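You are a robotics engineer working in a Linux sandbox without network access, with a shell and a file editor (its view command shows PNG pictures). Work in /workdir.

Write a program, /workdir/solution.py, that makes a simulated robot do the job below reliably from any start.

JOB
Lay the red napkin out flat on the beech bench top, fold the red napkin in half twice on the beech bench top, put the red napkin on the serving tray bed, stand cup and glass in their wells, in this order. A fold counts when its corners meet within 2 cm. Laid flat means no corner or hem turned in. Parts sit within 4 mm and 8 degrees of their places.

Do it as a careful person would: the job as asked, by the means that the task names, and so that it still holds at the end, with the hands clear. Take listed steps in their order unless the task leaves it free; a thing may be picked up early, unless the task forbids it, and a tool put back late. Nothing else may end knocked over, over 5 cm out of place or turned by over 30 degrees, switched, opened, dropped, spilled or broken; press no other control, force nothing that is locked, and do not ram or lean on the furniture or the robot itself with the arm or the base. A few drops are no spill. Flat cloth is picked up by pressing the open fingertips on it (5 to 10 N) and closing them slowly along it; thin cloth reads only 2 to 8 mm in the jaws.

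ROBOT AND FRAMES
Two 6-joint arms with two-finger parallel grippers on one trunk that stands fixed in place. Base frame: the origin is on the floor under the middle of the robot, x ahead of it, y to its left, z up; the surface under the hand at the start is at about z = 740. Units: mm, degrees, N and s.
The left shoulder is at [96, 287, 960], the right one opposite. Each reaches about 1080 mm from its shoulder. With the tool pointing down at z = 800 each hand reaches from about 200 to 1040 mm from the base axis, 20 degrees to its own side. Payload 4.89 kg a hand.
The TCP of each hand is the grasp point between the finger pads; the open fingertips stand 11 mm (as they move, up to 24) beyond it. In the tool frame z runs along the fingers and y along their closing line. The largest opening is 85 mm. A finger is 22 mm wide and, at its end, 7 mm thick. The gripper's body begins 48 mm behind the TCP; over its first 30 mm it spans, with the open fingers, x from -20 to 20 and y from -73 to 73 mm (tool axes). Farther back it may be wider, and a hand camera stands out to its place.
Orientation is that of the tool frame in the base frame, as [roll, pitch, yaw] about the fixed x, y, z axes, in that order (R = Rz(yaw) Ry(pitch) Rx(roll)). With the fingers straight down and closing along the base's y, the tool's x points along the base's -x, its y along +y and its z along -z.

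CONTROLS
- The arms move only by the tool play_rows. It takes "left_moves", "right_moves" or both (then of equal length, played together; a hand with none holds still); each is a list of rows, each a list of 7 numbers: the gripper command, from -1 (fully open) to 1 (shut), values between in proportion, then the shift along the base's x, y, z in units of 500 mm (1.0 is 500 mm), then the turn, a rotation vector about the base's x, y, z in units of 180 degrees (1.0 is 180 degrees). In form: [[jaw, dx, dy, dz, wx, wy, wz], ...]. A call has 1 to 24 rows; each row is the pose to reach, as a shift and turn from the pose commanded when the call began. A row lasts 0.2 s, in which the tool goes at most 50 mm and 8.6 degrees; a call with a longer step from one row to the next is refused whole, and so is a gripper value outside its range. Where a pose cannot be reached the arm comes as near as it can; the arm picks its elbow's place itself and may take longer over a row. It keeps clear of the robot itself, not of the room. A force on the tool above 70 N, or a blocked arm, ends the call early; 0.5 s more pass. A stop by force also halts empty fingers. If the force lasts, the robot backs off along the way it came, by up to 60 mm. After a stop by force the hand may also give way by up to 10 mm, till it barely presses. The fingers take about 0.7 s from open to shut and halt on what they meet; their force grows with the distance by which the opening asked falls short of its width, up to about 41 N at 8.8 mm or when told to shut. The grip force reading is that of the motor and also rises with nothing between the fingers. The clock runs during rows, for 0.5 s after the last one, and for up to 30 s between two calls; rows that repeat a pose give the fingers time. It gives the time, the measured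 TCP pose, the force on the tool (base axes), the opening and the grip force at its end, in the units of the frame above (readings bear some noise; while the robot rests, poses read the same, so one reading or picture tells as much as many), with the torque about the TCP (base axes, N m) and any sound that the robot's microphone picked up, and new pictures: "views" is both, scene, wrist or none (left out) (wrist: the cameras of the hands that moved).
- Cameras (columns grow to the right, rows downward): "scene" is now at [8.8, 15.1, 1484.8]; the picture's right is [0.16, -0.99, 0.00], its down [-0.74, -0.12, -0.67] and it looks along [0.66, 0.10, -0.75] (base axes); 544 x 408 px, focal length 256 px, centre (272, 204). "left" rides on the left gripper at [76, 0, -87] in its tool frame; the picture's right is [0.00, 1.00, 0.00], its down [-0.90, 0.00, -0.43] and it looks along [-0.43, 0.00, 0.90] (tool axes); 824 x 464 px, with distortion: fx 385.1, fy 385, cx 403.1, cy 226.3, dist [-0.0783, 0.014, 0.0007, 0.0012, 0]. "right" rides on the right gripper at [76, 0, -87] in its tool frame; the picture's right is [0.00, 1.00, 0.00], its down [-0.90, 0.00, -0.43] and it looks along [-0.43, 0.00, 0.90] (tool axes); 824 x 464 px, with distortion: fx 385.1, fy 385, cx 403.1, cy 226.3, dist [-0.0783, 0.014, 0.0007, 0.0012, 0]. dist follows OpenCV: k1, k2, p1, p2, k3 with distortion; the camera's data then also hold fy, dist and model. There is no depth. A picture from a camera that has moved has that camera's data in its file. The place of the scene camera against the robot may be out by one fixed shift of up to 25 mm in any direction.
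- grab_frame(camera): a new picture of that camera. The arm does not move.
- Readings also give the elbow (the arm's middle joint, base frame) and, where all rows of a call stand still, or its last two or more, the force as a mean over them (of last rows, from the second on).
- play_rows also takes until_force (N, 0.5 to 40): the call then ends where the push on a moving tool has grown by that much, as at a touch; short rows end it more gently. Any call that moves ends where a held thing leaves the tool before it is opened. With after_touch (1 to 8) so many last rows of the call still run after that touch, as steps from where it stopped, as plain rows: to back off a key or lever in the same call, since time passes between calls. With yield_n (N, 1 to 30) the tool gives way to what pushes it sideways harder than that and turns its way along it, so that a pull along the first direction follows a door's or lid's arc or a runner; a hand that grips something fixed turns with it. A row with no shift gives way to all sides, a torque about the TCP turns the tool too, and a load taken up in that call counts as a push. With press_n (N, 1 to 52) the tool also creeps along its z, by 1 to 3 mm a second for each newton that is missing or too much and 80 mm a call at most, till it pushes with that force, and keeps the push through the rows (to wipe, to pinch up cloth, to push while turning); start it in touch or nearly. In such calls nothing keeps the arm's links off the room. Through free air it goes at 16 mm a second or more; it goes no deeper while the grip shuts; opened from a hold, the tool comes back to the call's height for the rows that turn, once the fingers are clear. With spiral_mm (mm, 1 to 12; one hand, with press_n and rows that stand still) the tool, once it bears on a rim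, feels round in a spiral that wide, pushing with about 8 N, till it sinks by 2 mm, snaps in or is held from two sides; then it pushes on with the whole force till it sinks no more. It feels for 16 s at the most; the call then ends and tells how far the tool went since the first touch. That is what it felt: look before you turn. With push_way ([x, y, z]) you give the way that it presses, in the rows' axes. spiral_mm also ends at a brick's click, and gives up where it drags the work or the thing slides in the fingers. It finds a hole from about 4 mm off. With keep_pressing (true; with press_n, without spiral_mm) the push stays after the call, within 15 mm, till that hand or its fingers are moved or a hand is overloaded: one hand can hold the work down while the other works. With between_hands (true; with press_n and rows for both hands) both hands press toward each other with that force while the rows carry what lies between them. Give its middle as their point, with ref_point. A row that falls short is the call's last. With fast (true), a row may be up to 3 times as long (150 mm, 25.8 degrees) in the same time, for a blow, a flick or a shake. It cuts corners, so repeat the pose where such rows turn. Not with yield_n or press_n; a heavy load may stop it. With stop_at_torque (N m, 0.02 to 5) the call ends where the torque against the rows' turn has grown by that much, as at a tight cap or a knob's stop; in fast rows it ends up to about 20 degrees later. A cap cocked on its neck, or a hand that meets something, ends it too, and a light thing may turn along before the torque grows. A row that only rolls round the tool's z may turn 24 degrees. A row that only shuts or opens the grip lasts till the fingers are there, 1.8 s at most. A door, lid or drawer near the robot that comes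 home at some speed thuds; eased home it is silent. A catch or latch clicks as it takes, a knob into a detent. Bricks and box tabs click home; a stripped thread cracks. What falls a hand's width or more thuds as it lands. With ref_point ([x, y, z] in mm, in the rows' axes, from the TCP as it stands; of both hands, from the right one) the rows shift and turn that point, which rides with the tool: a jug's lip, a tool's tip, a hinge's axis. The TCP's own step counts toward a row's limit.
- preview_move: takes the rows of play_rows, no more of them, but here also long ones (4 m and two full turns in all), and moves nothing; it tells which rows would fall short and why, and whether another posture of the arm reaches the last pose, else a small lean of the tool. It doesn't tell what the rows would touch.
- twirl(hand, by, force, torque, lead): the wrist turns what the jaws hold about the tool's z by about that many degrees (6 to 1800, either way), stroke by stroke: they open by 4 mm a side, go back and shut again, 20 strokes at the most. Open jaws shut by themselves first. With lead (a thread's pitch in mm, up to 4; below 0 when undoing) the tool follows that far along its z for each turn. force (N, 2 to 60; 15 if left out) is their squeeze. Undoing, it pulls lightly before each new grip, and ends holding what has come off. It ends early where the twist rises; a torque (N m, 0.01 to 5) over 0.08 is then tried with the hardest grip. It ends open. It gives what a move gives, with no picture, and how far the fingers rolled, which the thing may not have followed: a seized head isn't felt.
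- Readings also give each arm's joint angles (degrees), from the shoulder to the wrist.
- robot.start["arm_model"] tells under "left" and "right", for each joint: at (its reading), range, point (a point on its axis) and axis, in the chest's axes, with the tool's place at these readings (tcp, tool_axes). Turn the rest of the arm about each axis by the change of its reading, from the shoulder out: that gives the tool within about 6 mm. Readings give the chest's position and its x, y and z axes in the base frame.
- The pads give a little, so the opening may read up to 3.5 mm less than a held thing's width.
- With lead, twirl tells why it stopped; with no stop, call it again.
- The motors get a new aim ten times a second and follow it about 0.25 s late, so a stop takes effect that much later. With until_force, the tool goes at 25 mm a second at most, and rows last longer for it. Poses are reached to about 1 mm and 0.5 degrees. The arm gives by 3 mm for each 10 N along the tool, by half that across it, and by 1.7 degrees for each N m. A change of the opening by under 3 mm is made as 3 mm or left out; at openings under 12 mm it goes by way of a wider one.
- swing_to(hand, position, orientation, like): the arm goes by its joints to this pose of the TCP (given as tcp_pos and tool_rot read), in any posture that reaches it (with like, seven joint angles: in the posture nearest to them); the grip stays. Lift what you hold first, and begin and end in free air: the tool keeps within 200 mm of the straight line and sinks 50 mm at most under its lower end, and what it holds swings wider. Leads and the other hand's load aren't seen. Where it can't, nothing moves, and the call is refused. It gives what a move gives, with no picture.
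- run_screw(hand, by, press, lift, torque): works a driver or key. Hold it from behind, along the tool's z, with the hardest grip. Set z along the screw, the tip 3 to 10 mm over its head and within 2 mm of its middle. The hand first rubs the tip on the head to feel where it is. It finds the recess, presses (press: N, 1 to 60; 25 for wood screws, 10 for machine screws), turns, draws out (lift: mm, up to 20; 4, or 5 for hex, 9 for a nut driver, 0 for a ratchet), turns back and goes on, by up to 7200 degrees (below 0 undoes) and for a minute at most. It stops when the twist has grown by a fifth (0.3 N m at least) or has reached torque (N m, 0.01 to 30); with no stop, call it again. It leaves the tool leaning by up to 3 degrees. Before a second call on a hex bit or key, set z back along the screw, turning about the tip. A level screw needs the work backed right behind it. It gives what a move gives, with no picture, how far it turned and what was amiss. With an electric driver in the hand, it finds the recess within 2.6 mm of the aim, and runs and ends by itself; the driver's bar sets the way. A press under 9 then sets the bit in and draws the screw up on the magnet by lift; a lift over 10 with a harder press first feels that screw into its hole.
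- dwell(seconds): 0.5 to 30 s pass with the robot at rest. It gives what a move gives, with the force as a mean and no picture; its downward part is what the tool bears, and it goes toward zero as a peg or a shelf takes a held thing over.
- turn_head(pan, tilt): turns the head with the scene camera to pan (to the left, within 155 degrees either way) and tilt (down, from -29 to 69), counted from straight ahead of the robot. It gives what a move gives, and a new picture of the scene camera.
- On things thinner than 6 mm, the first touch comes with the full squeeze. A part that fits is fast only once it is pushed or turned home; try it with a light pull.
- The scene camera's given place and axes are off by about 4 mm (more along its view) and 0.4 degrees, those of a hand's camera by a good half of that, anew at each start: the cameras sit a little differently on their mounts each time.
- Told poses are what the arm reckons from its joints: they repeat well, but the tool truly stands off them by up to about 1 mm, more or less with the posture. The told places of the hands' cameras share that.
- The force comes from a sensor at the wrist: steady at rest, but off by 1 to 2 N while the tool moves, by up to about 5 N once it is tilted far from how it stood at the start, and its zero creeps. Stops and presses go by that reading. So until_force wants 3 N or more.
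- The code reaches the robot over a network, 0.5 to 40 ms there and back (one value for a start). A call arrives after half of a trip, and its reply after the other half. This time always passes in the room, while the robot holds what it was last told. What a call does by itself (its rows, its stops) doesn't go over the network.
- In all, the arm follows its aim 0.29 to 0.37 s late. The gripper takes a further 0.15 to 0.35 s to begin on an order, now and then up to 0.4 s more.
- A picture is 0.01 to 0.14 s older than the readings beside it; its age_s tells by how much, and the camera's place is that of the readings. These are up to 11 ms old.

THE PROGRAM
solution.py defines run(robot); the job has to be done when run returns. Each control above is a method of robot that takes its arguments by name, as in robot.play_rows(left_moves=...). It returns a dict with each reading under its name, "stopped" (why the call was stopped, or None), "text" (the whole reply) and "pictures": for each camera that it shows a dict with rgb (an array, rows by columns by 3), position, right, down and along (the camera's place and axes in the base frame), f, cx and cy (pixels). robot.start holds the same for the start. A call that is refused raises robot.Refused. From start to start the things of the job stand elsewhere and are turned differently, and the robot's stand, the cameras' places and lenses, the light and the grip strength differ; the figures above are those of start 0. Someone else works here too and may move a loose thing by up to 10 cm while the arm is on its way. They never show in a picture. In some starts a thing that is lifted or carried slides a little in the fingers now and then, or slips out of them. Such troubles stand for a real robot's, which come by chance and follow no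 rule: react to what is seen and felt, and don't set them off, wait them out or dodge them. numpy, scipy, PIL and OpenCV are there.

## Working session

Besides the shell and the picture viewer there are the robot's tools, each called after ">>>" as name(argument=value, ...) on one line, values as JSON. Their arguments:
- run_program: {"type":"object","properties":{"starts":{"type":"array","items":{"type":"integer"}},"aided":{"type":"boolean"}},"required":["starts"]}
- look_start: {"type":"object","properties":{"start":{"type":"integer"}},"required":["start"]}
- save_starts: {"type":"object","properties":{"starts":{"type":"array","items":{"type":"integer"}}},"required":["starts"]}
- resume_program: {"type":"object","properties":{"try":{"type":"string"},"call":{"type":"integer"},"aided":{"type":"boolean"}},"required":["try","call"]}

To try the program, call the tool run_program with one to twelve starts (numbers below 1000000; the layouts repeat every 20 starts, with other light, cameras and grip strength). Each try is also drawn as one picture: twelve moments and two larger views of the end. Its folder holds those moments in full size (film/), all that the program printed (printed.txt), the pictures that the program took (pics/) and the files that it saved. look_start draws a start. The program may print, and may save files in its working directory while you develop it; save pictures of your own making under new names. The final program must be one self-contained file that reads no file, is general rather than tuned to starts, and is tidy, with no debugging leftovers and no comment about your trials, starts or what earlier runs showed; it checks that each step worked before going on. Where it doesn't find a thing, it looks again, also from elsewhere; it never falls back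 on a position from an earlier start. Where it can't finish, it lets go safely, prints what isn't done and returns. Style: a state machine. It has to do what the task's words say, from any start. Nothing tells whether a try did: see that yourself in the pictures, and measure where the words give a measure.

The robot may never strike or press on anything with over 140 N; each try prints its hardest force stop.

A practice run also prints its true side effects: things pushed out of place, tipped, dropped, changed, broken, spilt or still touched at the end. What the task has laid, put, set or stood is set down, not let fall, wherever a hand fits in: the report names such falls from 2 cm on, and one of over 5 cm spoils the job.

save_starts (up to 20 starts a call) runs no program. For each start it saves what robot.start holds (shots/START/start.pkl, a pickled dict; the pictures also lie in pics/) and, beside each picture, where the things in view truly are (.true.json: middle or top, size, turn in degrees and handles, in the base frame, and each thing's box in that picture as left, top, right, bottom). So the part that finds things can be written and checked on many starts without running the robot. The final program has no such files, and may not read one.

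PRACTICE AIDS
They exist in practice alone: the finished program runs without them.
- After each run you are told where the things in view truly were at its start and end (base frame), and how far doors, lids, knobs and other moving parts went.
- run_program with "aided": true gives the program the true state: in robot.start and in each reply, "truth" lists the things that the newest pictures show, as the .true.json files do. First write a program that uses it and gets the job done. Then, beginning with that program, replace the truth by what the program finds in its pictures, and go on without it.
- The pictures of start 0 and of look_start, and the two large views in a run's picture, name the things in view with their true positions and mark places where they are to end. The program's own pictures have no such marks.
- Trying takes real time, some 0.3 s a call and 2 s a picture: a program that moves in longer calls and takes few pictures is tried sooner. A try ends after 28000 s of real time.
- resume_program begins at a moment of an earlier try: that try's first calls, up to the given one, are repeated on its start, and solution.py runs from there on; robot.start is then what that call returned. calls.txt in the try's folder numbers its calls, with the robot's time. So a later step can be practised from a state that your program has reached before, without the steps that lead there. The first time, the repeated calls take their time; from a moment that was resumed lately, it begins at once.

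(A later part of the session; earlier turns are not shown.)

```bash
cd /workdir; cat src/c_plan.py
```

```text
# ------------------------------------------------------------------ planning

class Layout:
    """What stands where on the bench."""

    def __init__(self, bench, tray, vessels):
        self.bench, self.tray, self.vessels = bench, tray, vessels

    def room(self, xy, bare=True):
        """How far the points keep from the bench's edges, the vessels and, if bare, the tray."""
        rooms = [self.bench.depth(xy)]
        rooms += [np.linalg.norm(xy - v.xy, axis=-1) - 110 for v in self.vessels]
        return np.min(rooms + [self.tray.distance(xy)] * bare, axis=0)

    def level(self, xy):
        return Tray.HEIGHT if self.tray.distance(np.asarray(xy[:2])) < 25 else 0.0

    def workplace(self):
        """The middle of the free square, big enough for the open napkin, that suits both hands best."""
        centres = self.bench.grid(10.0).points()
        square = Grid.around((0, 0), 210, 35).points().reshape(-1, 2) + 17.5
        cover = centres[:, :, None] + square * (NAPKIN / 385)
        room = np.minimum(self.bench.depth(cover), self.tray.distance(cover) - 20).min(-1)
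        cost = np.linalg.norm(centres - (600, 0), axis=-1) + 20 * np.maximum(25 - room, 0)
        return centres[np.unravel_index(np.argmin(cost), cost.shape)]


class Lay:
    """A way to lay hanging cloth down: the hands sink while they draw it forward.

    path holds (distance forward, height, backward tilt of the fingers), from the hanging pose on;
    the trailing edge comes to lie at the distance tail. A neat lay needs bare bench throughout
    and keeps the grips as they are; a rough one needs it only under the trailing edge."""

    def __init__(self, path, tail, width, neat, lift=((0, 100),)):
        self.path, self.tail, self.width, self.neat, self.lift = path, tail, width, neat, lift
        self.half = (path[-1][0] - tail) / 2

    def room(self, layout, centre, forward, span):
        lengthwise, crosswise = np.mgrid[-1:1:9j, -1:1:9j].reshape(2, -1, 1)
        half_width = np.where(lengthwise > 0.5, max(self.width, span), self.width) / 2
        points = centre + lengthwise * (self.half + 12) * forward + crosswise * half_width * left_of(forward)
        bare = points if self.neat else points[lengthwise[:, 0] < -0.4]
        return min(layout.room(points, bare=False).min(), layout.room(bare).min())

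    def laying(self, grips, centre, forward, turn):
        """For each hand the poses from the hanging one to the last."""
        ways = {}
        for h, p in grips.items():
            origin = centre - (self.half + self.tail) * forward + turned(p[:2] - middle_of(grips), turn)
            ways[h] = [within_reach(h, pose(origin + s * forward, z, p[3] + turn, -tilt * forward))
                       for s, z, tilt in self.path]
            if not self.neat:
                for q in ways[h]:
                    q[3] = np.clip(q[3], *Arm(h, q).azimuth + np.array([-150, 150]))
        return ways

    def lifting(self, grips, hanging, forward, turn):
        """The poses that raise the cloth and carry it, with the hands' distance kept, to where it hangs."""
        count = 1 + int(abs(turn) / 15) * (len(grips) - 1)
        ways = {}
        for h, p in grips.items():
            ways[h] = [within_reach(h, at_height(shifted(p, s * turned(forward, -turn)), z)) for s, z in self.lift]
            first, last = ways[h][-1], hanging[h]
            arm_first, arm_last = p[:2] - middle_of(grips), last[:2] - middle_of(hanging)
            for t in np.arange(1, count + 1) / count:
                bow = turned((1 - t) * arm_first + t * turned(arm_last, -turn), t * turn)
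                bow -= (1 - t) * arm_first + t * arm_last
                ways[h].append(within_reach(h, shifted(first + t * (last - first), bow)))
        return ways

    def plan(self, layout, grips, start, forwards, preferred, check=None):
        """The best free place and direction, or None. forwards are the directions in which the cloth
        may be laid as it is held now, and preferred those that are liked for it in the end."""
        options, workplace = [], layout.workplace()
        span = np.ptp([p[:2] for p in grips.values()], axis=0)
        for angle in np.arange(-180, 180, 15.0):
            forward = heading(angle)
            turn = min((wrap(angle - now) for now in forwards), key=abs) if forwards else 0.0
            for offset in Grid.around((15, 15), 135, 30).points().reshape(-1, 2):
                room = self.room(layout, workplace + offset, forward, norm(span))
                if room > 5:
                    cost = (min(abs(wrap(angle - liked)) for liked in preferred) / 30 + norm(offset) / 100
                            + abs(turn) / 120 + max(25 - room, 0) / 25)
                    options.append([cost, workplace + offset, forward, turn])
        options = sorted(options, key=lambda option: option[0])[:250]
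        for option in options:
            option.append(self.laying(grips, *option[1:]))
            swings = [norm(p[4:] + tilt * option[2]) for way in option[4].values()
                      for p, (_, _, tilt) in zip(way, self.path)]
            option[0] += max(swings) / (8 if self.neat else 20)
        for _, centre, forward, turn, laying in sorted(options, key=lambda option: option[0]):
            ends = {h: way[-1] for h, way in laying.items()}
            if not all(Arm(h, way[k]).is_possible() for h, way in laying.items() for k in (0, -1)):
                continue
            if check and not check(centre, forward, ends):
                continue
            lifting = self.lifting(grips, {h: way[0] for h, way in laying.items()}, forward, turn)
            if Hands.is_free(start, {h: lifting[h] + laying[h] for h in grips}, step=70.0):
                return LayPlan(lifting, laying, centre, forward)
        return None


LayPlan = collections.namedtuple("LayPlan", "lifting laying centre forward")

FROM_ONE_POINT = Lay(((0, 505, 0), (450, 70, 0), (490, 30, 0)), tail=25, width=120, neat=False)
FROM_A_SLANT = Lay(((0, 365, 0), (330, 45, 0), (365, 25, 0)), tail=60, width=150, neat=False)
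FROM_TWO_CORNERS = Lay(((0, 375, 0), (25, 335, 0), (335, 30, 0), (375, 10, 0)), tail=35, width=350, neat=False)
FROM_A_HEM = Lay(((0, 365, 0), (25, 328, 0), (333, 30, 0), (368, 6, 0)), tail=35, width=355, neat=True)
FIRST_FOLD = Lay(((0, 215, 0), (30, 190, 0), (100, 140, 10), (205, 28, 20), (230, 10, 20)),
                 tail=55, width=355, neat=True, lift=((0, 100), (0, 215)))
SECOND_FOLD = Lay(((0, 205, 15), (30, 190, 15), (130, 135, 15), (240, 28, 25), (265, 10, 25)),
                  tail=80, width=190, neat=True, lift=((0, 100), (50, 205)))


def grip_at(hand, xy, yaw, prefer=None):
    """A pose with both fingertips on the bench, leaning along the jaws if the reach needs it; or None."""
    for swing in (0, 8, -8, 16, -16, 24, -24):
        p = nearest_yaw(hand, pose(xy, 0, yaw, swing * heading(yaw)), prefer=prefer)
        if all(Arm(hand, at_height(p, z)).is_possible() for z in (0, HOVER)) and Arm(hand, p).spare_reach() > 5:
            return p
    return None


def pairs_of_grips(a, b):
    """The ways in which the hands can stand at these two points, their jaws closing across the line between."""
    options = []
    for left, right in ((a, b), (b, a)):
        inward = bearing(right - left)
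        for turns in itertools.product((0, 180), repeat=2):
            grips = {"left": grip_at("left", left, inward + turns[0]),
                     "right": grip_at("right", right, inward + 180 + turns[1])}
            if all(p is not None for p in grips.values()) and clearance(*grips.values()) > Hands.ROOM + 3:
                cost = (sum(norm(p[4:]) for p in grips.values()) / 8 + sum(turns) / 400
                        + (right[1] - left[1]) / 300 + max(60 - clearance(*grips.values()), 0) / 60)
                options.append((cost, grips))
    return [grips for _, grips in sorted(options, key=lambda option: option[0])]


def way_between(a, b, allowed):
    """The shortest way from a to b, straight or with one bend, all of whose points are allowed; or None."""
    bends = np.vstack([(a + b) / 2, Grid((280, -500), (1000, 900), 25).points().reshape(-1, 2)])
    shares = np.linspace(0, 1, 30)[:, None, None]
    legs = np.concatenate([a + shares * (bends - a), bends + shares * (b - bends)])
    lengths = np.linalg.norm(bends - a, axis=1) + np.linalg.norm(bends - b, axis=1)
    lengths[~allowed(legs).all(0)] = np.inf
    return legs[:, np.argmin(lengths)] if np.isfinite(lengths.min()) else None


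def tow_ways(layout, grip, centre):
    """Ways for the fingers that draw the folded napkin by one corner onto the tray's bed, best first.
    The napkin follows like a trailer, so each is a curve that ends along one of the bed's diagonals."""
    reach, facing = norm(grip - centre), unit(grip - centre)
    t = np.linspace(0, 1, 40)[:, None]
    weights = np.hstack([(1 - t) ** 3, 3 * t * (1 - t) ** 2, 3 * t * t * (1 - t), t ** 3])
    options = []
    for angle, first, last in itertools.product((45, 135, 225, 315), (80, 160, 300), (150, 250, 400, 550)):
        arriving, behind = heading(layout.tray.yaw + angle), 0.25 * reach
        a, b = centre - behind * facing, layout.tray.at(Tray.BED) - (behind + 40) * arriving
        track = np.vstack([weights @ [a, a + first * facing, b - last * arriving, b],
                           b + np.outer([20, 40], arriving)])
        steps = np.gradient(track, axis=0)
        lengths = np.linalg.norm(steps, axis=1)
        angles = np.unwrap(np.arctan2(steps[:, 1], steps[:, 0]))
        angles[0] += np.radians(wrap(bearing(facing) - np.degrees(angles[0])))
        ahead = np.c_[np.cos(angles), np.sin(angles)]
        fingers = track + (behind + reach) * ahead
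        sharpest = np.max(np.abs(np.gradient(angles)) / lengths)
        room = min(layout.room(track + behind * ahead, bare=False).min() - 70,
                   layout.room(fingers, bare=False).min())
        if room > 0 and sharpest < 1 / 25:
            options.append((lengths.sum() + 30000 * sharpest, fingers, np.degrees(angles - angles[0])))
    return [option[1:] for option in sorted(options, key=lambda option: option[0])]
```

```bash
cd /workdir; cat src/d_skills.py
```

```text
# ------------------------------------------------------------------ skills

class Worker:
    """What the robot can do with its eyes and hands; each skill checks its result or raises a Setback."""

    def __init__(self, robot):
        self.hands = Hands(robot)
        self.cup, self.glass = Cup(), Glass()
        self.layout = self.napkin_xy = None
        self.laid_toward, self.doubted = np.zeros(2), False

    # --- looking

    def view(self, xy, height, hands=HANDS[::-1]):
        """A picture of xy from this height, taken by the free hand that gets most easily straight over it."""
        poses, options = self.hands.poses(), []
        stances = [(0, 0, 12), (0, 0, 0), (0, 0, 24), (12, 0, 0), (24, 0, -12), (36, 0, -24),
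                   (0, 20, 12), (0, -20, 12), (12, 30, 0), (12, -30, 0)]
        for h in (h for h in hands if not self.hands.holding[h]):
            for yaw, (ahead, aside, back) in itertools.product(np.arange(-180, 180, 30), stances):
                over = xy - height * turned(np.tan(np.radians([ahead, aside])), yaw)
                p = nearest_yaw(h, looking_down(over, height, yaw, back), prefer=poses[h][3])
                if Arm(h, p).is_possible() and (not self.hands.holding[other(h)] or room_beside(h, p, poses) > 25):
                    cost = (norm(p[:3] - poses[h][:3]) + 5 * abs(p[3] - poses[h][3]) + 400 * hands.index(h)
                            + 20 * abs(back + ahead - 12) + 50 * np.hypot(ahead, aside))
                    options.append((cost, h, p))
        for _, h, p in sorted(options, key=lambda option: option[0])[:40]:
            if self.hands.route({h: p}) is not None:
                self.hands.travel({h: p})
                return self.hands.picture(h)
        raise Setback("no place to look from")

    def see_napkin(self, around=None, height=430.0, cell=1.5):
        """The napkin's whole outline, from as many pictures as that takes."""
        aim = centre = self.napkin_xy if around is None else around
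        pictures = []
        for _ in range(4):
            pictures.append(self.view(aim, height))
            cloth = Cloth(pictures, self.layout.bench, Grid.around(centre, 380, 3.0))
            centre, unseen = cloth.centre, cloth.unseen_edge()
            if len(unseen) < 3:
                self.napkin_xy = centre
                low, high = cloth.outline.min(0) - 60, cloth.outline.max(0) + 60
                return Cloth(pictures, self.layout.bench, Grid(low, high, cell))
            aim = unseen[np.argmin(cdist(unseen, unseen).sum(1))]
            aim = aim + 40 * unit(aim - centre)
        raise Setback("the napkin's outline was not seen all round")

    def see_tail(self, plan, lay):
        """The trailing part of the cloth that was just laid."""
        aim = plan.centre - (lay.half - 70) * plan.forward
        picture = self.view(aim, 430.0)
        return Cloth([picture], self.layout.bench, Grid.around(aim, 330, 2.0))

    def locate(self, vessel, hands=HANDS[::-1]):
        xy = vessel.trace(self.view(vessel.xy, vessel.floor + vessel.height + 200, hands), vessel.xy)
        if xy is None:
            vessel.xy = None
            raise Setback(f"the {vessel.name} is not where it was")
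        vessel.xy = xy

    def locate_tray(self):
        """Looks down into the empty wells and brings the tray's place up to date."""
        tray, vessels = self.layout.tray, [v for v in self.layout.vessels if v.floor == 0]
        local = np.array([v.well for v in vessels])
        picture = self.view(tray.at(local.mean(0)), 250.0, ["left"])
        found = [v.trace_well(picture, tray.at(v.well)) for v in vessels]
        if any(xy is None for xy in found) or abs(norm(found[0] - found[-1]) - norm(local[0] - local[-1])) > 4:
            raise Setback("the tray is not where it was")
        yaw = bearing(found[0] - found[1]) - bearing(local[0] - local[1]) if len(found) > 1 else tray.yaw
        self.layout.tray = Tray(np.mean(found, axis=0) - turned(local.mean(0), yaw), yaw)
        log('tray', self.layout.tray.centre, round(yaw, 1), found)  #dev

    def calibrate(self, hand, xy, level, trace):
        """Finds how the camera sits on its mount, from a circle seen from opposite sides at two heights."""
        heights = (level + 190, level + 340)
        for yaw in Arm(hand, pose(xy, 0, 0)).azimuth + np.array([-90, -70, -110, -50, -130]):
            poses = [looking_down(xy, z, yaw + turn) for z, turn in zip(heights + heights[::-1], (0, 0, 180, 180))]
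            if all(Arm(hand, p).is_possible() for p in poses):
                break
        terms, found = [], []
        for p in poses:
            self.hands.travel({hand: p})
            self.hands.call("dwell", seconds=0.5)
            picture = self.hands.picture(hand)
            centre = trace(picture, xy)
            if centre is None:
                raise Setback("a round mark was lost from view")
            across, distance = picture.axes[:2, :2].T, picture.origin[2] - BENCH_Z - level
            terms.append(np.c_[np.eye(2), -across, -across * distance])
            found.append(centre)
        solution, *_ = np.linalg.lstsq(np.vstack(terms), np.hstack(found), rcond=None)
        misfit = np.abs(np.vstack(terms) @ solution - np.hstack(found)).max()
        log('calibrated', hand, solution[:4], solution[4:] * 57.3, 'misfit', round(misfit, 2))  #dev
        if misfit > 1.5:
            raise Setback("a round mark moved while it was measured")
        self.hands.mounting[hand] = self.hands.mounting[hand] + solution[2:]
        return solution[:2]

    # --- cup and glass

    def vessel_grips(self, hand, vessel):
        """Upright grips round the rim, clear of the handle and of the other vessel, best first."""
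        neighbour = self.cup if vessel is self.glass else self.glass
        apart, options = neighbour.xy - vessel.xy, []
        for yaw in np.arange(-180, 180, 15.0):
            p = nearest_yaw(hand, pose(vessel.xy, vessel.floor + vessel.height - 28, yaw))
            off_handle = 0 if vessel.handle is None else abs(wrap(yaw - vessel.handle, 180))
            fingers = np.outer([-60, 60], heading(yaw + 90))
            room = np.linalg.norm(fingers - apart, axis=1).min()
            arms = [Arm(hand, at_height(p, z)) for z in (height_of(p), Hands.TRAVEL_HEIGHT)]
            if off_handle < 45 and room > 55 and arms[1].spare_reach() > 4 and all(a.is_possible() for a in arms):
                cost = off_handle / 30 + max(110 - room, 0) / 20 + abs(p[3] - Arm(hand, p).azimuth) / 90
                options.append((cost, p))
        return [p for _, p in sorted(options, key=lambda option: option[0])]

    def carry_way(self, hand, vessel, goal, napkin):
        """Points from the vessel to the goal that keep on the bench, clear of the other vessel and,
        unless it lies on the tray and there is no way round, of the napkin."""
        neighbour = self.cup if vessel is self.glass else self.glass
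        off_cloth = napkin.grid.depth(~napkin.mask, border=False)

        def rooms(xy):
            reach = np.linalg.norm(xy - Arm.base_of(hand)[:2], axis=-1)
            return np.array([np.minimum(self.layout.bench.depth(xy) - 45, Arm.walls[1] - 195 - xy[..., 1]),
                             reach - 300, 880 - reach,
                             np.linalg.norm(xy - neighbour.xy, axis=-1) - 115,
                             napkin.grid.sample(off_cloth, xy, outside=999) - 65])

        least = np.minimum(rooms(np.array([vessel.xy, goal])).min(1) - 3, 0)
        for count in (5, 4)[:1 + int(self.layout.tray.distance(napkin.centre) < 0)]:
            way = way_between(vessel.xy, goal, lambda xy: (rooms(xy) >= least[:, None, None])[:count].all(0))
            if way is not None and np.linalg.norm(np.diff(way, axis=0), axis=1).sum() < norm(goal - vessel.xy) + 300:
                return way
        return None

    def parking_way(self, hand, vessel, napkin):
        """A way for the left hand to a free spot off the workplace, or for the right hand to hand it over."""
        layout, workplace = self.layout, self.layout.workplace()
        neighbour = self.cup if vessel is self.glass else self.glass
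        spots = layout.bench.grid(30.0).points().reshape(-1, 2)
        free = ((layout.bench.depth(spots) > 50) & (spots[:, 1] < Arm.walls[1] - 195) & (layout.tray.distance(spots) > 70)
                & (np.linalg.norm(spots - neighbour.xy, axis=1) > 135) & (cdist(spots, napkin.outline).min(1) > 90))
        for h in {hand, "left"}:
            free &= np.abs(np.linalg.norm(spots - Arm.base_of(h)[:2], axis=1) - 575) < 225
        cost = np.linalg.norm(spots - vessel.xy, axis=1)
        if hand == "left":
            bed, well = layout.tray.at(Tray.BED), layout.tray.at(vessel.well)
            to_well = np.linspace(spots, well, 12)
            cost = (np.linalg.norm(spots - well, axis=1)
                    + 2 * np.maximum(190 - np.linalg.norm(to_well - bed, axis=-1), 0).max(0)
                    + 3 * np.maximum(300 - cdist(spots, np.linspace(workplace, bed, 12)).min(1), 0)
                    + 4 * np.maximum(500 - np.linalg.norm(spots - workplace, axis=1), 0)
                    + 4 * np.maximum(workplace[1] + 380 - spots[:, 1], 0))
        if norm(vessel.xy - Arm.base_of(hand)[:2]) > 850 or not self.vessel_grips(hand, vessel):
            return None
        ways = (self.carry_way(hand, vessel, spot, napkin) for spot in spots[free][np.argsort(cost[free])[:12]])
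        return next((way for way in ways if way is not None), None)

    def move_vessel(self, hand, vessel, way, floor):
        """Carries the vessel, just clear of what is under it, and sets it down on the floor at the way's end."""
        hands, goal = self.hands, way[-1]
        grip = next((p for p in self.vessel_grips(hand, vessel)
                     if hands.route({hand: shifted(p, up=55)}) is not None), None)
        if grip is None:
            raise Setback(f"no grip on the {vessel.name}")
        hands.travel({hand: shifted(grip, up=55)})
        seen = vessel.trace(hands.picture(hand), vessel.xy, strict=False)
        if seen is None or norm(seen - vessel.xy) > 8:
            raise Setback(f"the {vessel.name} has moved")
        if hands.move({hand: [grip]}, step=5.0, until_force=8):
            raise Setback(f"the fingers met the {vessel.name} too early")
        hands.grip([hand], [2 * vessel.radius + 10] * 2 + [2 * vessel.radius - 7] * 4)
        show(hands, 'gripped ' + vessel.name)  #dev
        if abs(hands.gap(hand) - 2 * vessel.radius) > 5.5:
            raise Setback(f"the {vessel.name} was not gripped")
        hands.holding[hand] = vessel
        standing = height_of(grip) - vessel.floor
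        tray = self.layout.tray
        ground = Tray.HEIGHT * (tray.distance(way) < 75) + 14 * (np.linalg.norm(way - tray.at(Tray.BED), axis=1) < 150)
        heights = standing + 10 + ndimage.maximum_filter1d(ground, 3)
        swing = Arm(hand, pose(goal, 0, 0)).azimuth - Arm(hand, grip).azimuth
        swing = np.clip(grip[3], *grip[3] + swing + np.array([-25, 25])) - grip[3]
        poses = [pose(xy, z, grip[3] + swing * t) for xy, z, t in zip(way, heights, np.linspace(0, 1, len(way)))]
        stride = max(1, int(24 / np.linalg.norm(np.diff(way, axis=0), axis=1).max()))
        hands.move({hand: poses[:-1:stride] + poses[-1:]}, step=25.0)
        vessel.xy = goal
        self.set_down(hand, at_height(poses[-1], standing + floor), feel=floor > 0)
        vessel.floor = floor

    def set_down(self, hand, goal, feel=False):
        """Lowers a held vessel until it bears; if that is too early, it feels for the well."""
        hands, vessel = self.hands, self.hands.holding[hand]
        carrying = hands.force(hand)[2]
        for _ in range(4):
            touched = hands.move({hand: [shifted(goal, up=-4)]}, step=2.5, until_force=4)
            show(hands, f'touched {touched} {hands.pose(hand)[2] - goal[2]:.1f} carrying {carrying}')  #dev
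            if not touched or hands.pose(hand)[2] < goal[2] + 1 or hands.force(hand)[2] > carrying + 2.5:
                break
        if feel and hands.pose(hand)[2] > goal[2] + 3:
            hands.grip([hand], [hands.jaw[hand]] * 3, press_n=6, spiral_mm=4)
            show(hands, f'spiralled {hands.pose(hand)[2] - goal[2]:.1f}')  #dev
        hands.holding[hand] = None
        hands.grip([hand], [2 * vessel.radius + 8] * 2 + [OPEN - 5] * 2)
        hands.move({hand: [shifted(hands.pose(hand), up=55)]}, step=20.0)

    # --- cloth

    def pinch(self, grips, opening, force=8.0, expected=None):
        """Presses the open fingertips on the cloth and closes them along it."""
        hands = self.hands
        hands.travel({h: at_height(p, HOVER) for h, p in grips.items()}, gap=opening)
        self.confirm(list(grips)[-1], expected)
        hands.move({h: [at_height(p, 5 + self.layout.level(p))] for h, p in grips.items()}, step=25.0)
        hands.grip(list(grips), [opening] * 5 + list(np.arange(opening - 15, 11, -15)) + [0] * 5, press_n=force)
        show(hands, 'pinched')  #dev
        for h in grips:
            hands.holding[h] = "napkin"
        self.check_cloth_held()

    def confirm(self, hand, expected):
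        """Makes sure, just before touching it, that the napkin still lies as it was seen."""
        self.doubted = expected is not None and not self.doubted and expected.has_moved_in(self.hands.picture(hand))
        if self.doubted:
            raise Setback("the napkin has moved")

    def check_cloth_held(self):
        for h in HANDS:
            if self.hands.holding[h] == "napkin" and self.hands.gap(h) < 0.7:
                self.hands.holding[h] = None
                raise Setback(f"the {h} hand has no cloth")

    def edge_grips(self, hand, xy, closing, poses, room=Hands.ROOM):
        """The grips that close along this direction at xy and keep clear of a hand that holds the cloth."""
        grips = [grip_at(hand, xy, bearing(closing) + turn) for turn in (90, -90)]
        grips = [p for p in grips if p is not None and (other(hand) not in poses or all(
            room_beside(hand, at_height(p, z), poses) > room for z in (0, Hands.TRAVEL_HEIGHT)))]
        return sorted(grips, key=lambda p: abs(p[3] - Arm(hand, p).azimuth) + 5 * norm(p[4:]))

    def pick(self, hand, places, opening):
        """Pinches the cloth at the first of these places, each with its closing direction, that the hand gets to."""
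        holders = {h: p for h, p in self.hands.poses().items() if self.hands.holding[h]}
        for (xy, closing), twist in itertools.product(places, (0, 20, -20)):
            for grip in self.edge_grips(hand, xy, turned(closing, twist), holders):
                if self.hands.route({hand: at_height(grip, HOVER)}) is not None:
                    return self.pinch({hand: grip}, opening)
        raise Setback("no edge of the napkin is within reach")

    def pick_tip_of(self, hand, cloth, tips):
        """Pinches a ridge that runs into a tip: a crease across a corner would keep it turned in."""
        places = []
        for tip in tips:
            hems = [unit(xy - tip) for xy in cloth.beside(tip, 45)]
            if V.get('pick') == 'hem' and abs(hems[0] @ hems[1]) < 0.4:  #dev
                a, b = sorted(hems, key=lambda u: -u @ (self.hands.pose(other(hand))[:2] - tip))  #dev
                places.append((tip + 16 * a + 12 * b, left_of(a)))  #dev
            places.append((tip - 18 * cloth.outward(tip), left_of(cloth.outward(tip))))
        self.pick(hand, places, 38)

    def sweep(self, corner, outward):
        """Brushes outward over a corner, just clear of flat cloth, so that what stands up is laid down."""
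        for h in sorted(HANDS, key=lambda h: norm(corner - Arm.base_of(h)[:2])):
            for grip in self.edge_grips(h, corner + 12 * outward, outward, {}):
                last = at_height(grip, 4 + 0.2 * norm(grip[4:]))
                first = shifted(last, -62 * outward)
                if self.hands.route({h: at_height(first, HOVER)}) is not None:
                    self.hands.travel({h: at_height(first, HOVER)}, gap=0.0)
                    self.hands.move({h: [first]}, step=25.0)
                    self.hands.move({h: [last, at_height(last, 30)]}, step=10.0)
                    return

    def lay(self, plan, taut=None, pause=1.0):
        """Lifts the held cloth till it hangs, draws it out to the width taut and lays it down."""
        hands, laying = self.hands, plan.laying
        hands.move(plan.lifting, step=35.0)
        hands.call("dwell", seconds=pause)
        self.check_cloth_held()
        truth(hands, 'hang')  #dev
        if taut:
            before = hands.poses()
            apart = before["left"][:2] - before["right"][:2]
            spread = unit(apart) * np.clip(taut - norm(apart), 0, 70) / 2
            if norm(spread) > 1:
                hands.move({h: [within_reach(h, shifted(before[h], SIDE[h] * spread))] for h in HANDS},
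                           step=3.0, until_force=3.5)
                show(hands, f'stretched from {norm(apart):.0f} to {norm(hands.pose("left")[:2] - hands.pose("right")[:2]):.0f}')  #dev
                laying = {h: [within_reach(h, shifted(p, hands.pose(h)[:2] - before[h][:2])) for p in way]
                          for h, way in laying.items()}
        hands.move({h: [at_height(p, height_of(p) + self.layout.level(p) * (height_of(p) < 20)) for p in way[1:]]
                    for h, way in laying.items()}, step=25.0)
        self.check_cloth_held()
        self.napkin_xy, self.laid_toward = plan.centre, plan.forward

    def release(self, names, opening=34.0):
        """Opens the fingers and draws them back along themselves."""
        hands = self.hands
        for h in names:
            hands.holding[h] = None
        poses = {h: hands.pose(h) for h in names}
        hands.move({h: [shifted(p, up=6)] * 3 for h, p in poses.items()}, gap=opening)
        hands.move({h: [within_reach(h, p - np.r_[90 * tool_axes(p)[:, 2], 0, 0, 0])] for h, p in poses.items()})

    def plan_pair(self, lay, ends, preferred, forward=None, check=None):
        """Grips at one of these pairs of points, and a lay that can follow from them."""
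        for a, b in ends:
            for grips in pairs_of_grips(a, b)[:4]:
                if self.hands.route({h: at_height(p, HOVER) for h, p in grips.items()}) is None:
                    continue
                forwards = [bearing(a - b) + 90, bearing(a - b) - 90] if forward is None else [forward]
                plan = lay.plan(self.layout, grips, grips, forwards, preferred, check)
                if plan:
                    return grips, plan
        return None, None

    def lay_held(self, lay, picker=None, taut=None):
        """Lays the cloth down roughly, from the points at which it is held, so that the picker gets at its tail."""
        grips = {h: p for h, p in self.hands.poses().items() if self.hands.holding[h]}
        if len(grips) == 1:
            self.hands.travel({other(*grips): Hands.REST[other(*grips)]})
        poses = self.hands.poses()
        line = bearing(poses["left"][:2] - poses["right"][:2])

        def tail_is_free(centre, forward, ends):
            tails = centre - lay.half * forward + np.outer([-50, 50], left_of(forward))
            return all(self.edge_grips(picker, tail, left_of(forward), ends, 30) for tail in tails)

        for check in [tail_is_free] * bool(picker) + [None]:
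            plan = lay.plan(self.layout, grips, poses, [line + 90, line - 90] * (len(grips) - 1),
                            [-20 * SIDE.get(picker, 0)], check)
            if plan:
                log('lay', plan.centre, round(bearing(plan.forward)), check is not None)  #dev
                self.lay(plan, taut)
                truth(self.hands, 'laid')  #dev
                return plan
        raise Setback("no room to lay the napkin down")

    def let_go(self):
        """Sets down whatever is held and lifts the open hands clear."""
        hands = self.hands
        for step in [self.put_vessel_down, self.put_cloth_down] * 3:
            with contextlib.suppress(Setback):
                step()
        hands.holding = {h: None for h in HANDS}
        hands.grip(HANDS, [max(70.0, *hands.jaw.values())] * 3)
        low = {h: p for h, p in hands.poses().items() if height_of(p) < Hands.TRAVEL_HEIGHT - 10}
        if low:
            hands.move({h: [within_reach(h, at_height(p, Hands.TRAVEL_HEIGHT))] for h, p in low.items()}, step=30.0)

    def put_vessel_down(self):
        for h, held in self.hands.holding.items():
            if isinstance(held, Vessel):
                held.xy = None
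                self.set_down(h, at_height(self.hands.pose(h), held.height - 28))

    def put_cloth_down(self):
        hands = self.hands
        poses = {h: p for h, p in hands.poses().items() if hands.holding[h] == "napkin" and height_of(p) > 45}
        for share in (1.0, 0.5, 0.0)[:3 * bool(poses)]:
            inward = share * (self.layout.workplace() - middle_of(poses))
            ways = {h: [within_reach(h, at_height(shifted(p, inward), 25))] for h, p in poses.items()}
            if hands.is_free(hands.poses(), ways):
                return hands.move(ways, step=30.0)
```

```bash
cd /workdir; cat src/e_job.py; cat src/dev.py src/x_base.py src/x_i1.py
```

```text
# ------------------------------------------------------------------ the state machine

class Job(Worker):
    """Each state is a method that does one step and returns the next state."""
    MOST_SETBACKS, MOST_STEPS = 14, 90

    def __init__(self, robot):
        super().__init__(robot)
        self.calibrated = set()
        self.folds = self.relays = self.picks = self.pulls = 0
        self.napkin_served = False
        self.cloth = self.quad = self.holder = self.spine = self.closed_corner = None
        self.holds_corner = self.swept = False

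    def run(self):
        state, setbacks = self.survey, 0
        for _ in range(self.MOST_STEPS):
            log('==', state.__name__, self.hands.reading['time_s'])  #dev
            if state.__name__ == V.get('stop') or self.hands.reading['time_s'] > V.get('limit', 2000) or setbacks > V.get('setbacks', 99): break  #dev
            try:
                state = state()
            except Setback as setback:
                print(f"{state.__name__}: {setback}")
                log('SETBACK', setback)  #dev
                setbacks += 1
                state = self.recover if setbacks <= self.MOST_SETBACKS else None
            if state is None:
                break
        self.finish()

    def finish(self):
        try:
            self.let_go()
            self.hands.travel(Hands.REST)
        except Setback as setback:
            print(f"finish: {setback}")
        undone = [what for what, done in (
            ("fold the napkin twice", self.folds == 2), ("put the napkin on the tray", self.napkin_served),
            ("stand the cup in its well", self.cup.served), ("stand the glass in its well", self.glass.served))
            if not done]
        print("Not done: " + "; ".join(undone) if undone else "Done.")

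    def recover(self):
        if "napkin" in self.hands.holding.values() and self.folds < 2:
            self.folds = 0
        self.let_go()
        return self.survey

    def survey(self):
        """Looks over the whole bench with both hands and finds everything on it."""
        hands, pictures = self.hands, []
        for x, back in ((510, 25), (630, 0)):
            hands.travel({h: looking_down((x, y), 480, 0, back) for h, y in zip(HANDS, (450, -170))})
            pictures += [hands.picture(h) for h in HANDS]
        bench = self.layout.bench if self.layout else Bench(pictures)
        Arm.walls = bench.high
        self.layout = Layout(bench, Tray.find(pictures, bench), (self.cup, self.glass))
        self.cloth = Cloth(pictures, bench, bench.grid(3.0))
        self.napkin_xy = self.cloth.centre
        grid = bench.grid(1.5)
        points = grid.points()
        allowed = ((bench.depth(points) > 15) * (self.cloth.grid.sample(np.float32(self.cloth.mask), points) < 0.5)
                   * np.where(self.layout.tray.distance(points) < 0, 0.7, 1.0))
        for vessel in (self.cup, self.glass):
            if vessel.xy is None:
                vessel.xy = vessel.search(pictures, grid, allowed)
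                if vessel.xy is None:
                    raise Setback(f"the {vessel.name} was not found")
                vessel.floor = 0.0 if self.layout.tray.distance(vessel.xy) > 0 else 10.0
            allowed *= np.linalg.norm(points - vessel.xy, axis=-1) > 45
        log('layout', bench.low, bench.high, self.layout.tray.centre, self.layout.tray.yaw, self.cup.xy, self.glass.xy, self.napkin_xy, self.layout.workplace())  #dev
        return self.prepare

    def prepare(self):
        """Calibrates each hand's camera once, and then goes on with whatever is still to do."""
        glass = self.glass
        if "left" not in self.calibrated:
            try:
                self.locate_tray()
            except Setback:
                self.layout.tray = Tray(self.layout.tray.centre, self.layout.tray.yaw + 180)
                self.locate_tray()
            self.calibrate("left", self.layout.tray.at(glass.well), Tray.HEIGHT, glass.trace_well)
            self.calibrated.add("left")
        if "right" not in self.calibrated:
            near, glass.xy = glass.xy, None
            glass.xy = self.calibrate("right", near, glass.height, glass.trace)
            self.calibrated.add("right")
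        if self.napkin_served:
            return self.serve_vessel
        return self.clear_workplace

    def clear_workplace(self):
        """Stands the cup and the glass aside, where the left hand can fetch them later."""
        in_the_way = [v for v in self.layout.vessels if norm(v.xy - self.layout.workplace()) < 400]
        if not in_the_way:
            return (self.inspect, self.check_first_fold, self.check_second_fold)[self.folds]
        for vessel in sorted(in_the_way, key=lambda v: norm(v.xy - Arm.base_of("left")[:2])):
            self.locate(vessel)
            for hand in HANDS:
                way = self.parking_way(hand, vessel, self.cloth)
                if way is not None:
                    self.move_vessel(hand, vessel, way, 0.0)
                    return self.clear_workplace
        raise Setback("no way to stand the cup and the glass aside")

    # --- laying the napkin flat

    def inspect(self):
        """Decides from the napkin's outline how to get it flat."""
        self.folds = 0
        self.cloth = self.see_napkin()
        quad = self.quad = Quad(self.cloth)
        share = quad.area / NAPKIN ** 2
        log('quad share', round(share, 3), 'sides', quad.sides, 'diag', quad.diagonals, 'blunt', quad.bluntness, 'dents', quad.dents, 'corners', quad.corners.round().tolist())  #dev
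        truth(self.hands, 'inspected', fresh=False)  #dev
        spread = (share > 0.93 and quad.sides.min() > NAPKIN - 20 and quad.dents.max() < 18
                  and self.layout.room(quad.corners).min() > 0)
        if spread and quad.bluntness.max() > 5 and not self.swept:
            return self.smooth_corners
        if spread and quad.bluntness.max() < 7:
            self.relays = 0
            if self.pulls < 3 and (np.ptp(quad.diagonals) > 6 or quad.diagonals.min() < 1.4 * NAPKIN):
                return self.square_up
            return self.first_fold
        self.swept = False
        self.pulls = 0
        if share > 0.55 and self.relays < 4:
            return self.relay
        self.relays = 0
        return self.pick_tip

    def pick_tip(self):
        self.picks += 1
        tips = self.cloth.tips()[:4]
        start = (self.picks - 1) % len(tips)
        self.holder, self.holds_corner = "right" if self.cloth.centre[1] < 150 else "left", False
        self.pick_tip_of(self.holder, self.cloth, tips[start:] + tips[:start])
        return self.hang_from_one

    def hang_from_one(self):
        """Cloth that hangs from one point ends in a corner; a corner is held if that is a diagonal away."""
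        picker = other(self.holder)
        cloth = self.see_tail(self.lay_held(FROM_ONE_POINT, picker), FROM_ONE_POINT)
        held = self.hands.pose(self.holder)[:2]
        tip = cloth.outline[np.argmax(np.linalg.norm(cloth.outline - held, axis=1))]
        log('tail', tip, round(norm(tip - held)))  #dev
        if norm(tip - held) > (1.08 if self.holds_corner else 1.15) * NAPKIN:
            across = left_of(unit(held - tip))
            sides = sorted(cloth.beside(tip, 110), key=lambda xy: -abs((xy - tip) @ across))
            self.pick(picker, [(xy - 15 * cloth.outward(xy), cloth.outward(xy)) for xy in sides], 46)
            return self.hang_from_slant
        if norm(tip - held) < 0.85 * NAPKIN:
            self.release([self.holder])
        self.pick_tip_of(picker, cloth, [tip])
        if self.hands.holding[self.holder]:
            self.release([self.holder])
        self.holder, self.holds_corner = picker, True
        return self.hang_from_one

    def hang_from_slant(self):
        """Held at a corner and beside the opposite one, the cloth trails a corner that adjoins the held one."""
        picker = other(self.holder)
        plan = self.lay_held(FROM_A_SLANT, picker)
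        self.release([picker])
        cloth = self.see_tail(plan, FROM_A_SLANT)
        tip = cloth.outline[np.argmin(cloth.outline @ plan.forward)]
        log('tail', tip, round(norm(tip - self.hands.pose(self.holder)[:2])))  #dev
        self.pick_tip_of(picker, cloth, [tip])
        return self.hang_from_corners

    def hang_from_corners(self):
        self.lay_held(FROM_TWO_CORNERS, taut=NAPKIN - 30)
        self.release(HANDS, 46)
        return self.inspect

    def relay(self):
        """Takes the best hem by its ends, rather the one that trailed last, and lays the napkin down afresh, the same side up."""
        quad, inset, side = self.quad, 12.0, 16.0
        flaws = (quad.bluntness + np.roll(quad.bluntness, -1) + quad.dents / 2
                 + np.abs(quad.sides - NAPKIN) / 3)
        flaws -= [20 * left_of(quad.along(k)) @ self.laid_toward for k in range(4)]
        for k in np.argsort(flaws):
            along, inward = quad.along(k), left_of(quad.along(k))
            ends = [corner + way * (side + 1.4 * blunt) * along for corner, blunt, way in zip(
                (quad.corner(k), quad.corner(k + 1)), np.roll(np.maximum(quad.bluntness - 4, 0), -k), (1, -1))]
            shares = [(end - quad.corner(k)) @ along / quad.sides[k] for end in ends]
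            points = [quad.on_side(k, share) + inset * inward for share in shares]
            grips, plan = self.plan_pair(FROM_A_HEM, [points], [0, 180], bearing(-inward))
            if plan:
                log('relay side', k, flaws, plan.centre, bearing(plan.forward))  #dev
                self.pinch(grips, 40, expected=self.cloth)
                self.relays += 1
                self.lay(plan, taut=norm(points[0] - points[1]) + NAPKIN + 2 - quad.sides[k])
                self.release(HANDS, 40)
                return self.inspect
        return self.pick_tip

    def smooth_corners(self):
        self.swept = True
        for corner in self.quad.corners[self.quad.bluntness > 5]:
            self.sweep(corner, unit(corner - self.quad.centre))
        return self.inspect

    def square_up(self):
        """Presses on the ends of the shorter diagonal and draws them apart."""
        self.pulls += 1
        hands, k = self.hands, int(np.argmin(self.quad.diagonals))
        a, b = self.quad.corner(k), self.quad.corner(k + 2)
        pull = np.clip(1.425 * NAPKIN - self.quad.diagonals[k], 5, 25)
        for grips in pairs_of_grips(a - 28 * unit(a - b), b + 28 * unit(a - b)):
            hover = {h: at_height(p, HOVER) for h, p in grips.items()}
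            if hands.route(hover) is not None:
                hands.travel(hover, gap=0.0)
                self.confirm("right", self.cloth)
                hands.move({h: [at_height(p, 4)] for h, p in grips.items()}, step=25.0)
                hands.grip(HANDS, [0] * 5, press_n=4)
                outward = unit(grips["left"][:2] - grips["right"][:2]) * pull / 2
                hands.move({h: [shifted(p, SIDE[h] * outward)] for h, p in hands.poses().items()}, step=2.0, press_n=4)
                hands.move({h: [at_height(p, HOVER)] for h, p in hands.poses().items()})
                break
        return self.inspect

    # --- folding

    def first_fold(self):
        """Lifts the napkin by the ends of a middle line, so that it hangs doubled, and lays it down."""
        quad, ends = self.quad, []
        for k in sorted((0, 1), key=lambda k: abs(quad.along(k)[0])):
            a, b = quad.on_side(k), quad.on_side(k + 2)
            ends.append((a + 14 * unit(b - a), b + 14 * unit(a - b)))

        def allows_second(centre, forward, _):
            return len(pairs_of_grips(centre + 70 * forward, centre - 47 * forward)) > 0

        grips, plan = self.plan_pair(FIRST_FOLD, ends, [90], check=allows_second)
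        if plan is None:
            return self.relay
        self.pinch(grips, 44, 9.0, expected=self.cloth)
        self.lay(plan, taut=V.get('taut1'), pause=1.5)
        self.release(HANDS, 30)
        self.folds, self.spine = 1, plan.forward
        return self.check_first_fold

    def check_first_fold(self):
        self.cloth = self.see_napkin(height=380.0, cell=1.0)
        quad = self.quad = Quad(self.cloth)
        log('fold1 sides', quad.sides, 'blunt', quad.bluntness, 'dents', quad.dents, 'corners', quad.corners.round().tolist())  #dev
        truth(self.hands, 'FOLD1', fresh=False)  #dev
        return self.second_fold

    def second_fold(self):
        """Does the same across the doubled napkin, with a wide pinch that takes both layers."""
        quad = self.quad
        k = int(np.argmin([left_of(quad.along(k)) @ self.spine for k in range(4)]))
        spine, hems = quad.on_side(k), quad.on_side(k + 2)
        ends = [(spine + 18 * unit(hems - spine), hems + 40 * unit(spine - hems))]
        grips, plan = self.plan_pair(SECOND_FOLD, ends, [0, 180])
        if plan is None:
            raise Setback("no room for the second fold")
        self.pinch(grips, 76, 10.0, expected=self.cloth)
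        self.lay(plan, pause=1.5)
        self.release(HANDS, 30)
        turn = wrap(bearing(plan.forward) - bearing(quad.along(k)), 180)
        self.folds, self.closed_corner = 2, plan.forward + turned(self.spine, turn)
        return self.check_second_fold

    def check_second_fold(self):
        self.cloth = self.see_napkin(height=320.0, cell=1.0)
        quad = self.quad = Quad(self.cloth)
        log('fold2 sides', quad.sides, 'blunt', quad.bluntness, 'dents', quad.dents, 'corners', quad.corners.round().tolist())  #dev
        truth(self.hands, 'FOLD2', fresh=False)  #dev
        return self.serve_napkin

    # --- serving

    def serve_napkin(self):
        """Draws the folded napkin onto the tray's bed by its closed corner."""
        hands, quad = self.hands, self.quad
        self.locate_tray()
        k = int(np.argmax(quad.corners @ self.closed_corner))
        facing = unit(quad.corner(k) - quad.centre)
        spot = quad.tips[k] - 22 * facing
        for (fingers, turns), side in itertools.product(tow_ways(self.layout, spot, quad.centre), (0, 180)):
            grip = grip_at("left", spot, bearing(facing) + side)
            if grip is None:
                continue
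            way = [within_reach("left", pose(xy, 32, grip[3] + turn)) for xy, turn in zip(fingers, turns)]
            way = way[:-2] + [at_height(way[-2], 26), at_height(way[-1], 16)]
            if Hands.is_free({"left": grip, "right": Hands.REST["right"]}, {"left": way}):
                break
        else:
            raise Setback("no way onto the tray")
        hands.travel({"left": at_height(grip, Hands.TRAVEL_HEIGHT), "right": Hands.REST["right"]})
        self.pinch({"left": grip}, 56, expected=self.cloth)
        hands.move({"left": way}, step=25.0)
        self.check_cloth_held()
        self.release(["left"], 56)
        self.napkin_xy, self.closed_corner = self.layout.tray.at(Tray.BED), heading(bearing(facing) + turns[-1])
        return self.check_served

    def check_served(self):
        self.cloth = self.see_napkin(height=320.0, cell=1.0)
        quad = self.quad = Quad(self.cloth)
        tray = self.layout.tray
        log('served off', quad.centre - tray.at(Tray.BED), 'turn', wrap(bearing(quad.along(0)) - tray.yaw, 90))  #dev
        truth(self.hands, 'SERVED', fresh=False)  #dev
        self.napkin_served = True
        return self.serve_vessel

    def serve_vessel(self):
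        """Stands the cup, and then the glass, in its well."""
        vessel = next((v for v in (self.cup, self.glass) if not v.served), None)
        if vessel is None:
            return None
        if vessel.floor == 0:
            self.locate_tray()
        well = self.layout.tray.at(vessel.well)
        self.locate(vessel, ["left"])
        way = self.carry_way("left", vessel, well, self.cloth)
        if way is None:
            raise Setback(f"no way to carry the {vessel.name}")
        self.move_vessel("left", vessel, way, Tray.FLOOR)
        self.locate(vessel, ["left"])
        log('vessel off', vessel.xy - well)  #dev
        vessel.served = norm(vessel.xy - well) < 3
        return self.serve_vessel


def run(robot):
    V.update(variant())  #dev
    Job(robot).run()
import os, json, time
V={}
def log(*a):
    with open('log.txt','a') as f, np.printoptions(precision=1,suppress=True,linewidth=200): print(*a,file=f)
def variant():
    d='/workdir/dev/q'
    for f in sorted(os.listdir(d)):
        if f.endswith('.todo'):
            try: os.rename(f'{d}/{f}',f'{d}/{f}.done')
            except OSError: continue
            v=json.load(open(f'{d}/{f}.done')); log('variant',v); return v
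    return {}
def thing(H,name='red napkin'):
    tr=H.reading.get('truth')
    if tr is None: return None
    if isinstance(tr,dict): tr=tr['things']
    for t in tr:
        if t['name']==name: return t
def show(H,tag):
    L=H.reading
    log(tag,'t',L['time_s'],*[f"| {h[0]} {H.pose(h).round(1).tolist()} F{L[h+'_force']} gap {L[h+'_finger_gap']} ff {L[h+'_finger_force']}" for h in HANDS])
def truth(H,tag,fresh=True):
    if 'truth' not in H.reading: return
    if fresh: H.call('grab_frame',camera='scene')
    n=thing(H)
    if not n: log('T',tag,None); return
    oc=np.array(n['own_corners']); D=cdist(oc,oc)
    log('T',tag,'t',H.reading['time_s'],oc.astype(int).tolist(),'open',n['lies_open'],'top',n['top_z'],'pairs',np.sort(D[np.triu_indices(4,1)])[[0,1,5]].round(1))
    return oc


class Exp(Job):
    def oc(self,tag):
        oc=truth(self.hands,tag); d=lambda i,j: round(norm(oc[i]-oc[j]))
        log('Q',tag,d(0,1),d(1,2),d(2,3),d(3,0),'diag',d(0,2),d(1,3),'z',(oc[:,2]-740).astype(int).tolist()); return oc
    def upto(self,state,stops):
        for _ in range(30):
            if state.__name__ in stops: return state
            log('==',state.__name__,self.hands.reading['time_s'])
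            try: state=state()
            except Setback as e:
                log('SETBACK',e); self.nset+=1
                if self.nset>4: raise
                state=self.recover
        raise Setback('loop')
    def quick(self):
        self.upto(self.survey,('inspect',))
        oc=self.oc('heap')[:,:2]; A,B=oc[0],oc[3]; h=unit(A-B); n=left_of(h)
        if (oc.mean(0)-A)@n<0: n=-n
        a,b=A-h*16+n*12,B+h*16+n*12
        for g in pairs_of_grips(a,b):
            if self.hands.route({k:at_height(p,HOVER) for k,p in g.items()}) is not None: break
        self.hands.travel({k:at_height(p,HOVER) for k,p in g.items()},gap=40)
        self.pinch({k:shifted(p,up=0) for k,p in g.items()},40)
        P=self.hands.poses(); w=unit(P['left'][:2]-P['right'][:2]); s=(300-norm(P['left'][:2]-P['right'][:2]))/2
        self.hands.move({k:[within_reach(k,at_height(p,100)),within_reach(k,at_height(shifted(p,SIDE[k]*w*s),150))] for k,p in P.items()},step=30)
        self.hang_from_corners()
    def run(self):
        self.nset=0
        try: self.experiment()
        except Setback as e: log('SETBACK',e,'END')
    def pull(self,a,b,force,hold,press=10,most=40):
        hands=self.hands
        for grips in pairs_of_grips(a,b):
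            hover={h:at_height(p,HOVER) for h,p in grips.items()}
            if hands.route(hover) is None: continue
            hands.travel(hover,gap=0.0)
            hands.move({h:[at_height(p,4)] for h,p in grips.items()},step=25.0)
            hands.grip(HANDS,[0]*5,press_n=press)
            w=unit(grips['left'][:2]-grips['right'][:2]); out=[]
            for k in range(most//5):
                hands.move({h:[shifted(p,SIDE[h]*w*2.5)] for h,p in hands.poses().items()},step=2.5,press_n=press)
                f=(hands.force('right')[:2]-hands.force('left')[:2])@w/2; out.append(round(f,1))
                if f>force: break
            log('pulled',out,round(norm(hands.pose('left')[:2]-hands.pose('right')[:2])-norm(a-b)))
            if hold: hands.call('dwell',seconds=hold)
            hands.move({h:[at_height(p,HOVER)] for h,p in hands.poses().items()})
            return
        log('no grips')
def run(robot):
    V.update(variant()); Exp(robot).run()
def experiment(self):
    self.quick(); st=self.inspect
    for _ in range(3):
        st=self.upto(st,('relay','square_up','first_fold','pick_tip'))
        if st.__name__!='relay' or self.relays>=2: break
        st=st()
    oc=self.oc('flat')[:,:2]
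    if V.get('wait'): self.hands.call('dwell',seconds=30); self.hands.call('dwell',seconds=30)
    for line in V.get('lines',[]):
        oc=self.oc('before')[:,:2]
        a,b={'13':(oc[1],oc[3]),'02':(oc[0],oc[2]),'a':((oc[0]+oc[1])/2,(oc[0]+oc[3])/2),'b':((oc[2]+oc[1])/2,(oc[2]+oc[3])/2)}[line]
        u=unit(a-b); self.pull(a-28*u,b+28*u,V['force'],V['hold'])
    self.inspect(); self.oc('ironed')
    st=self.first_fold()
    if st.__name__=='check_first_fold':
        st(); self.second_fold()()
Exp.experiment=experiment
```

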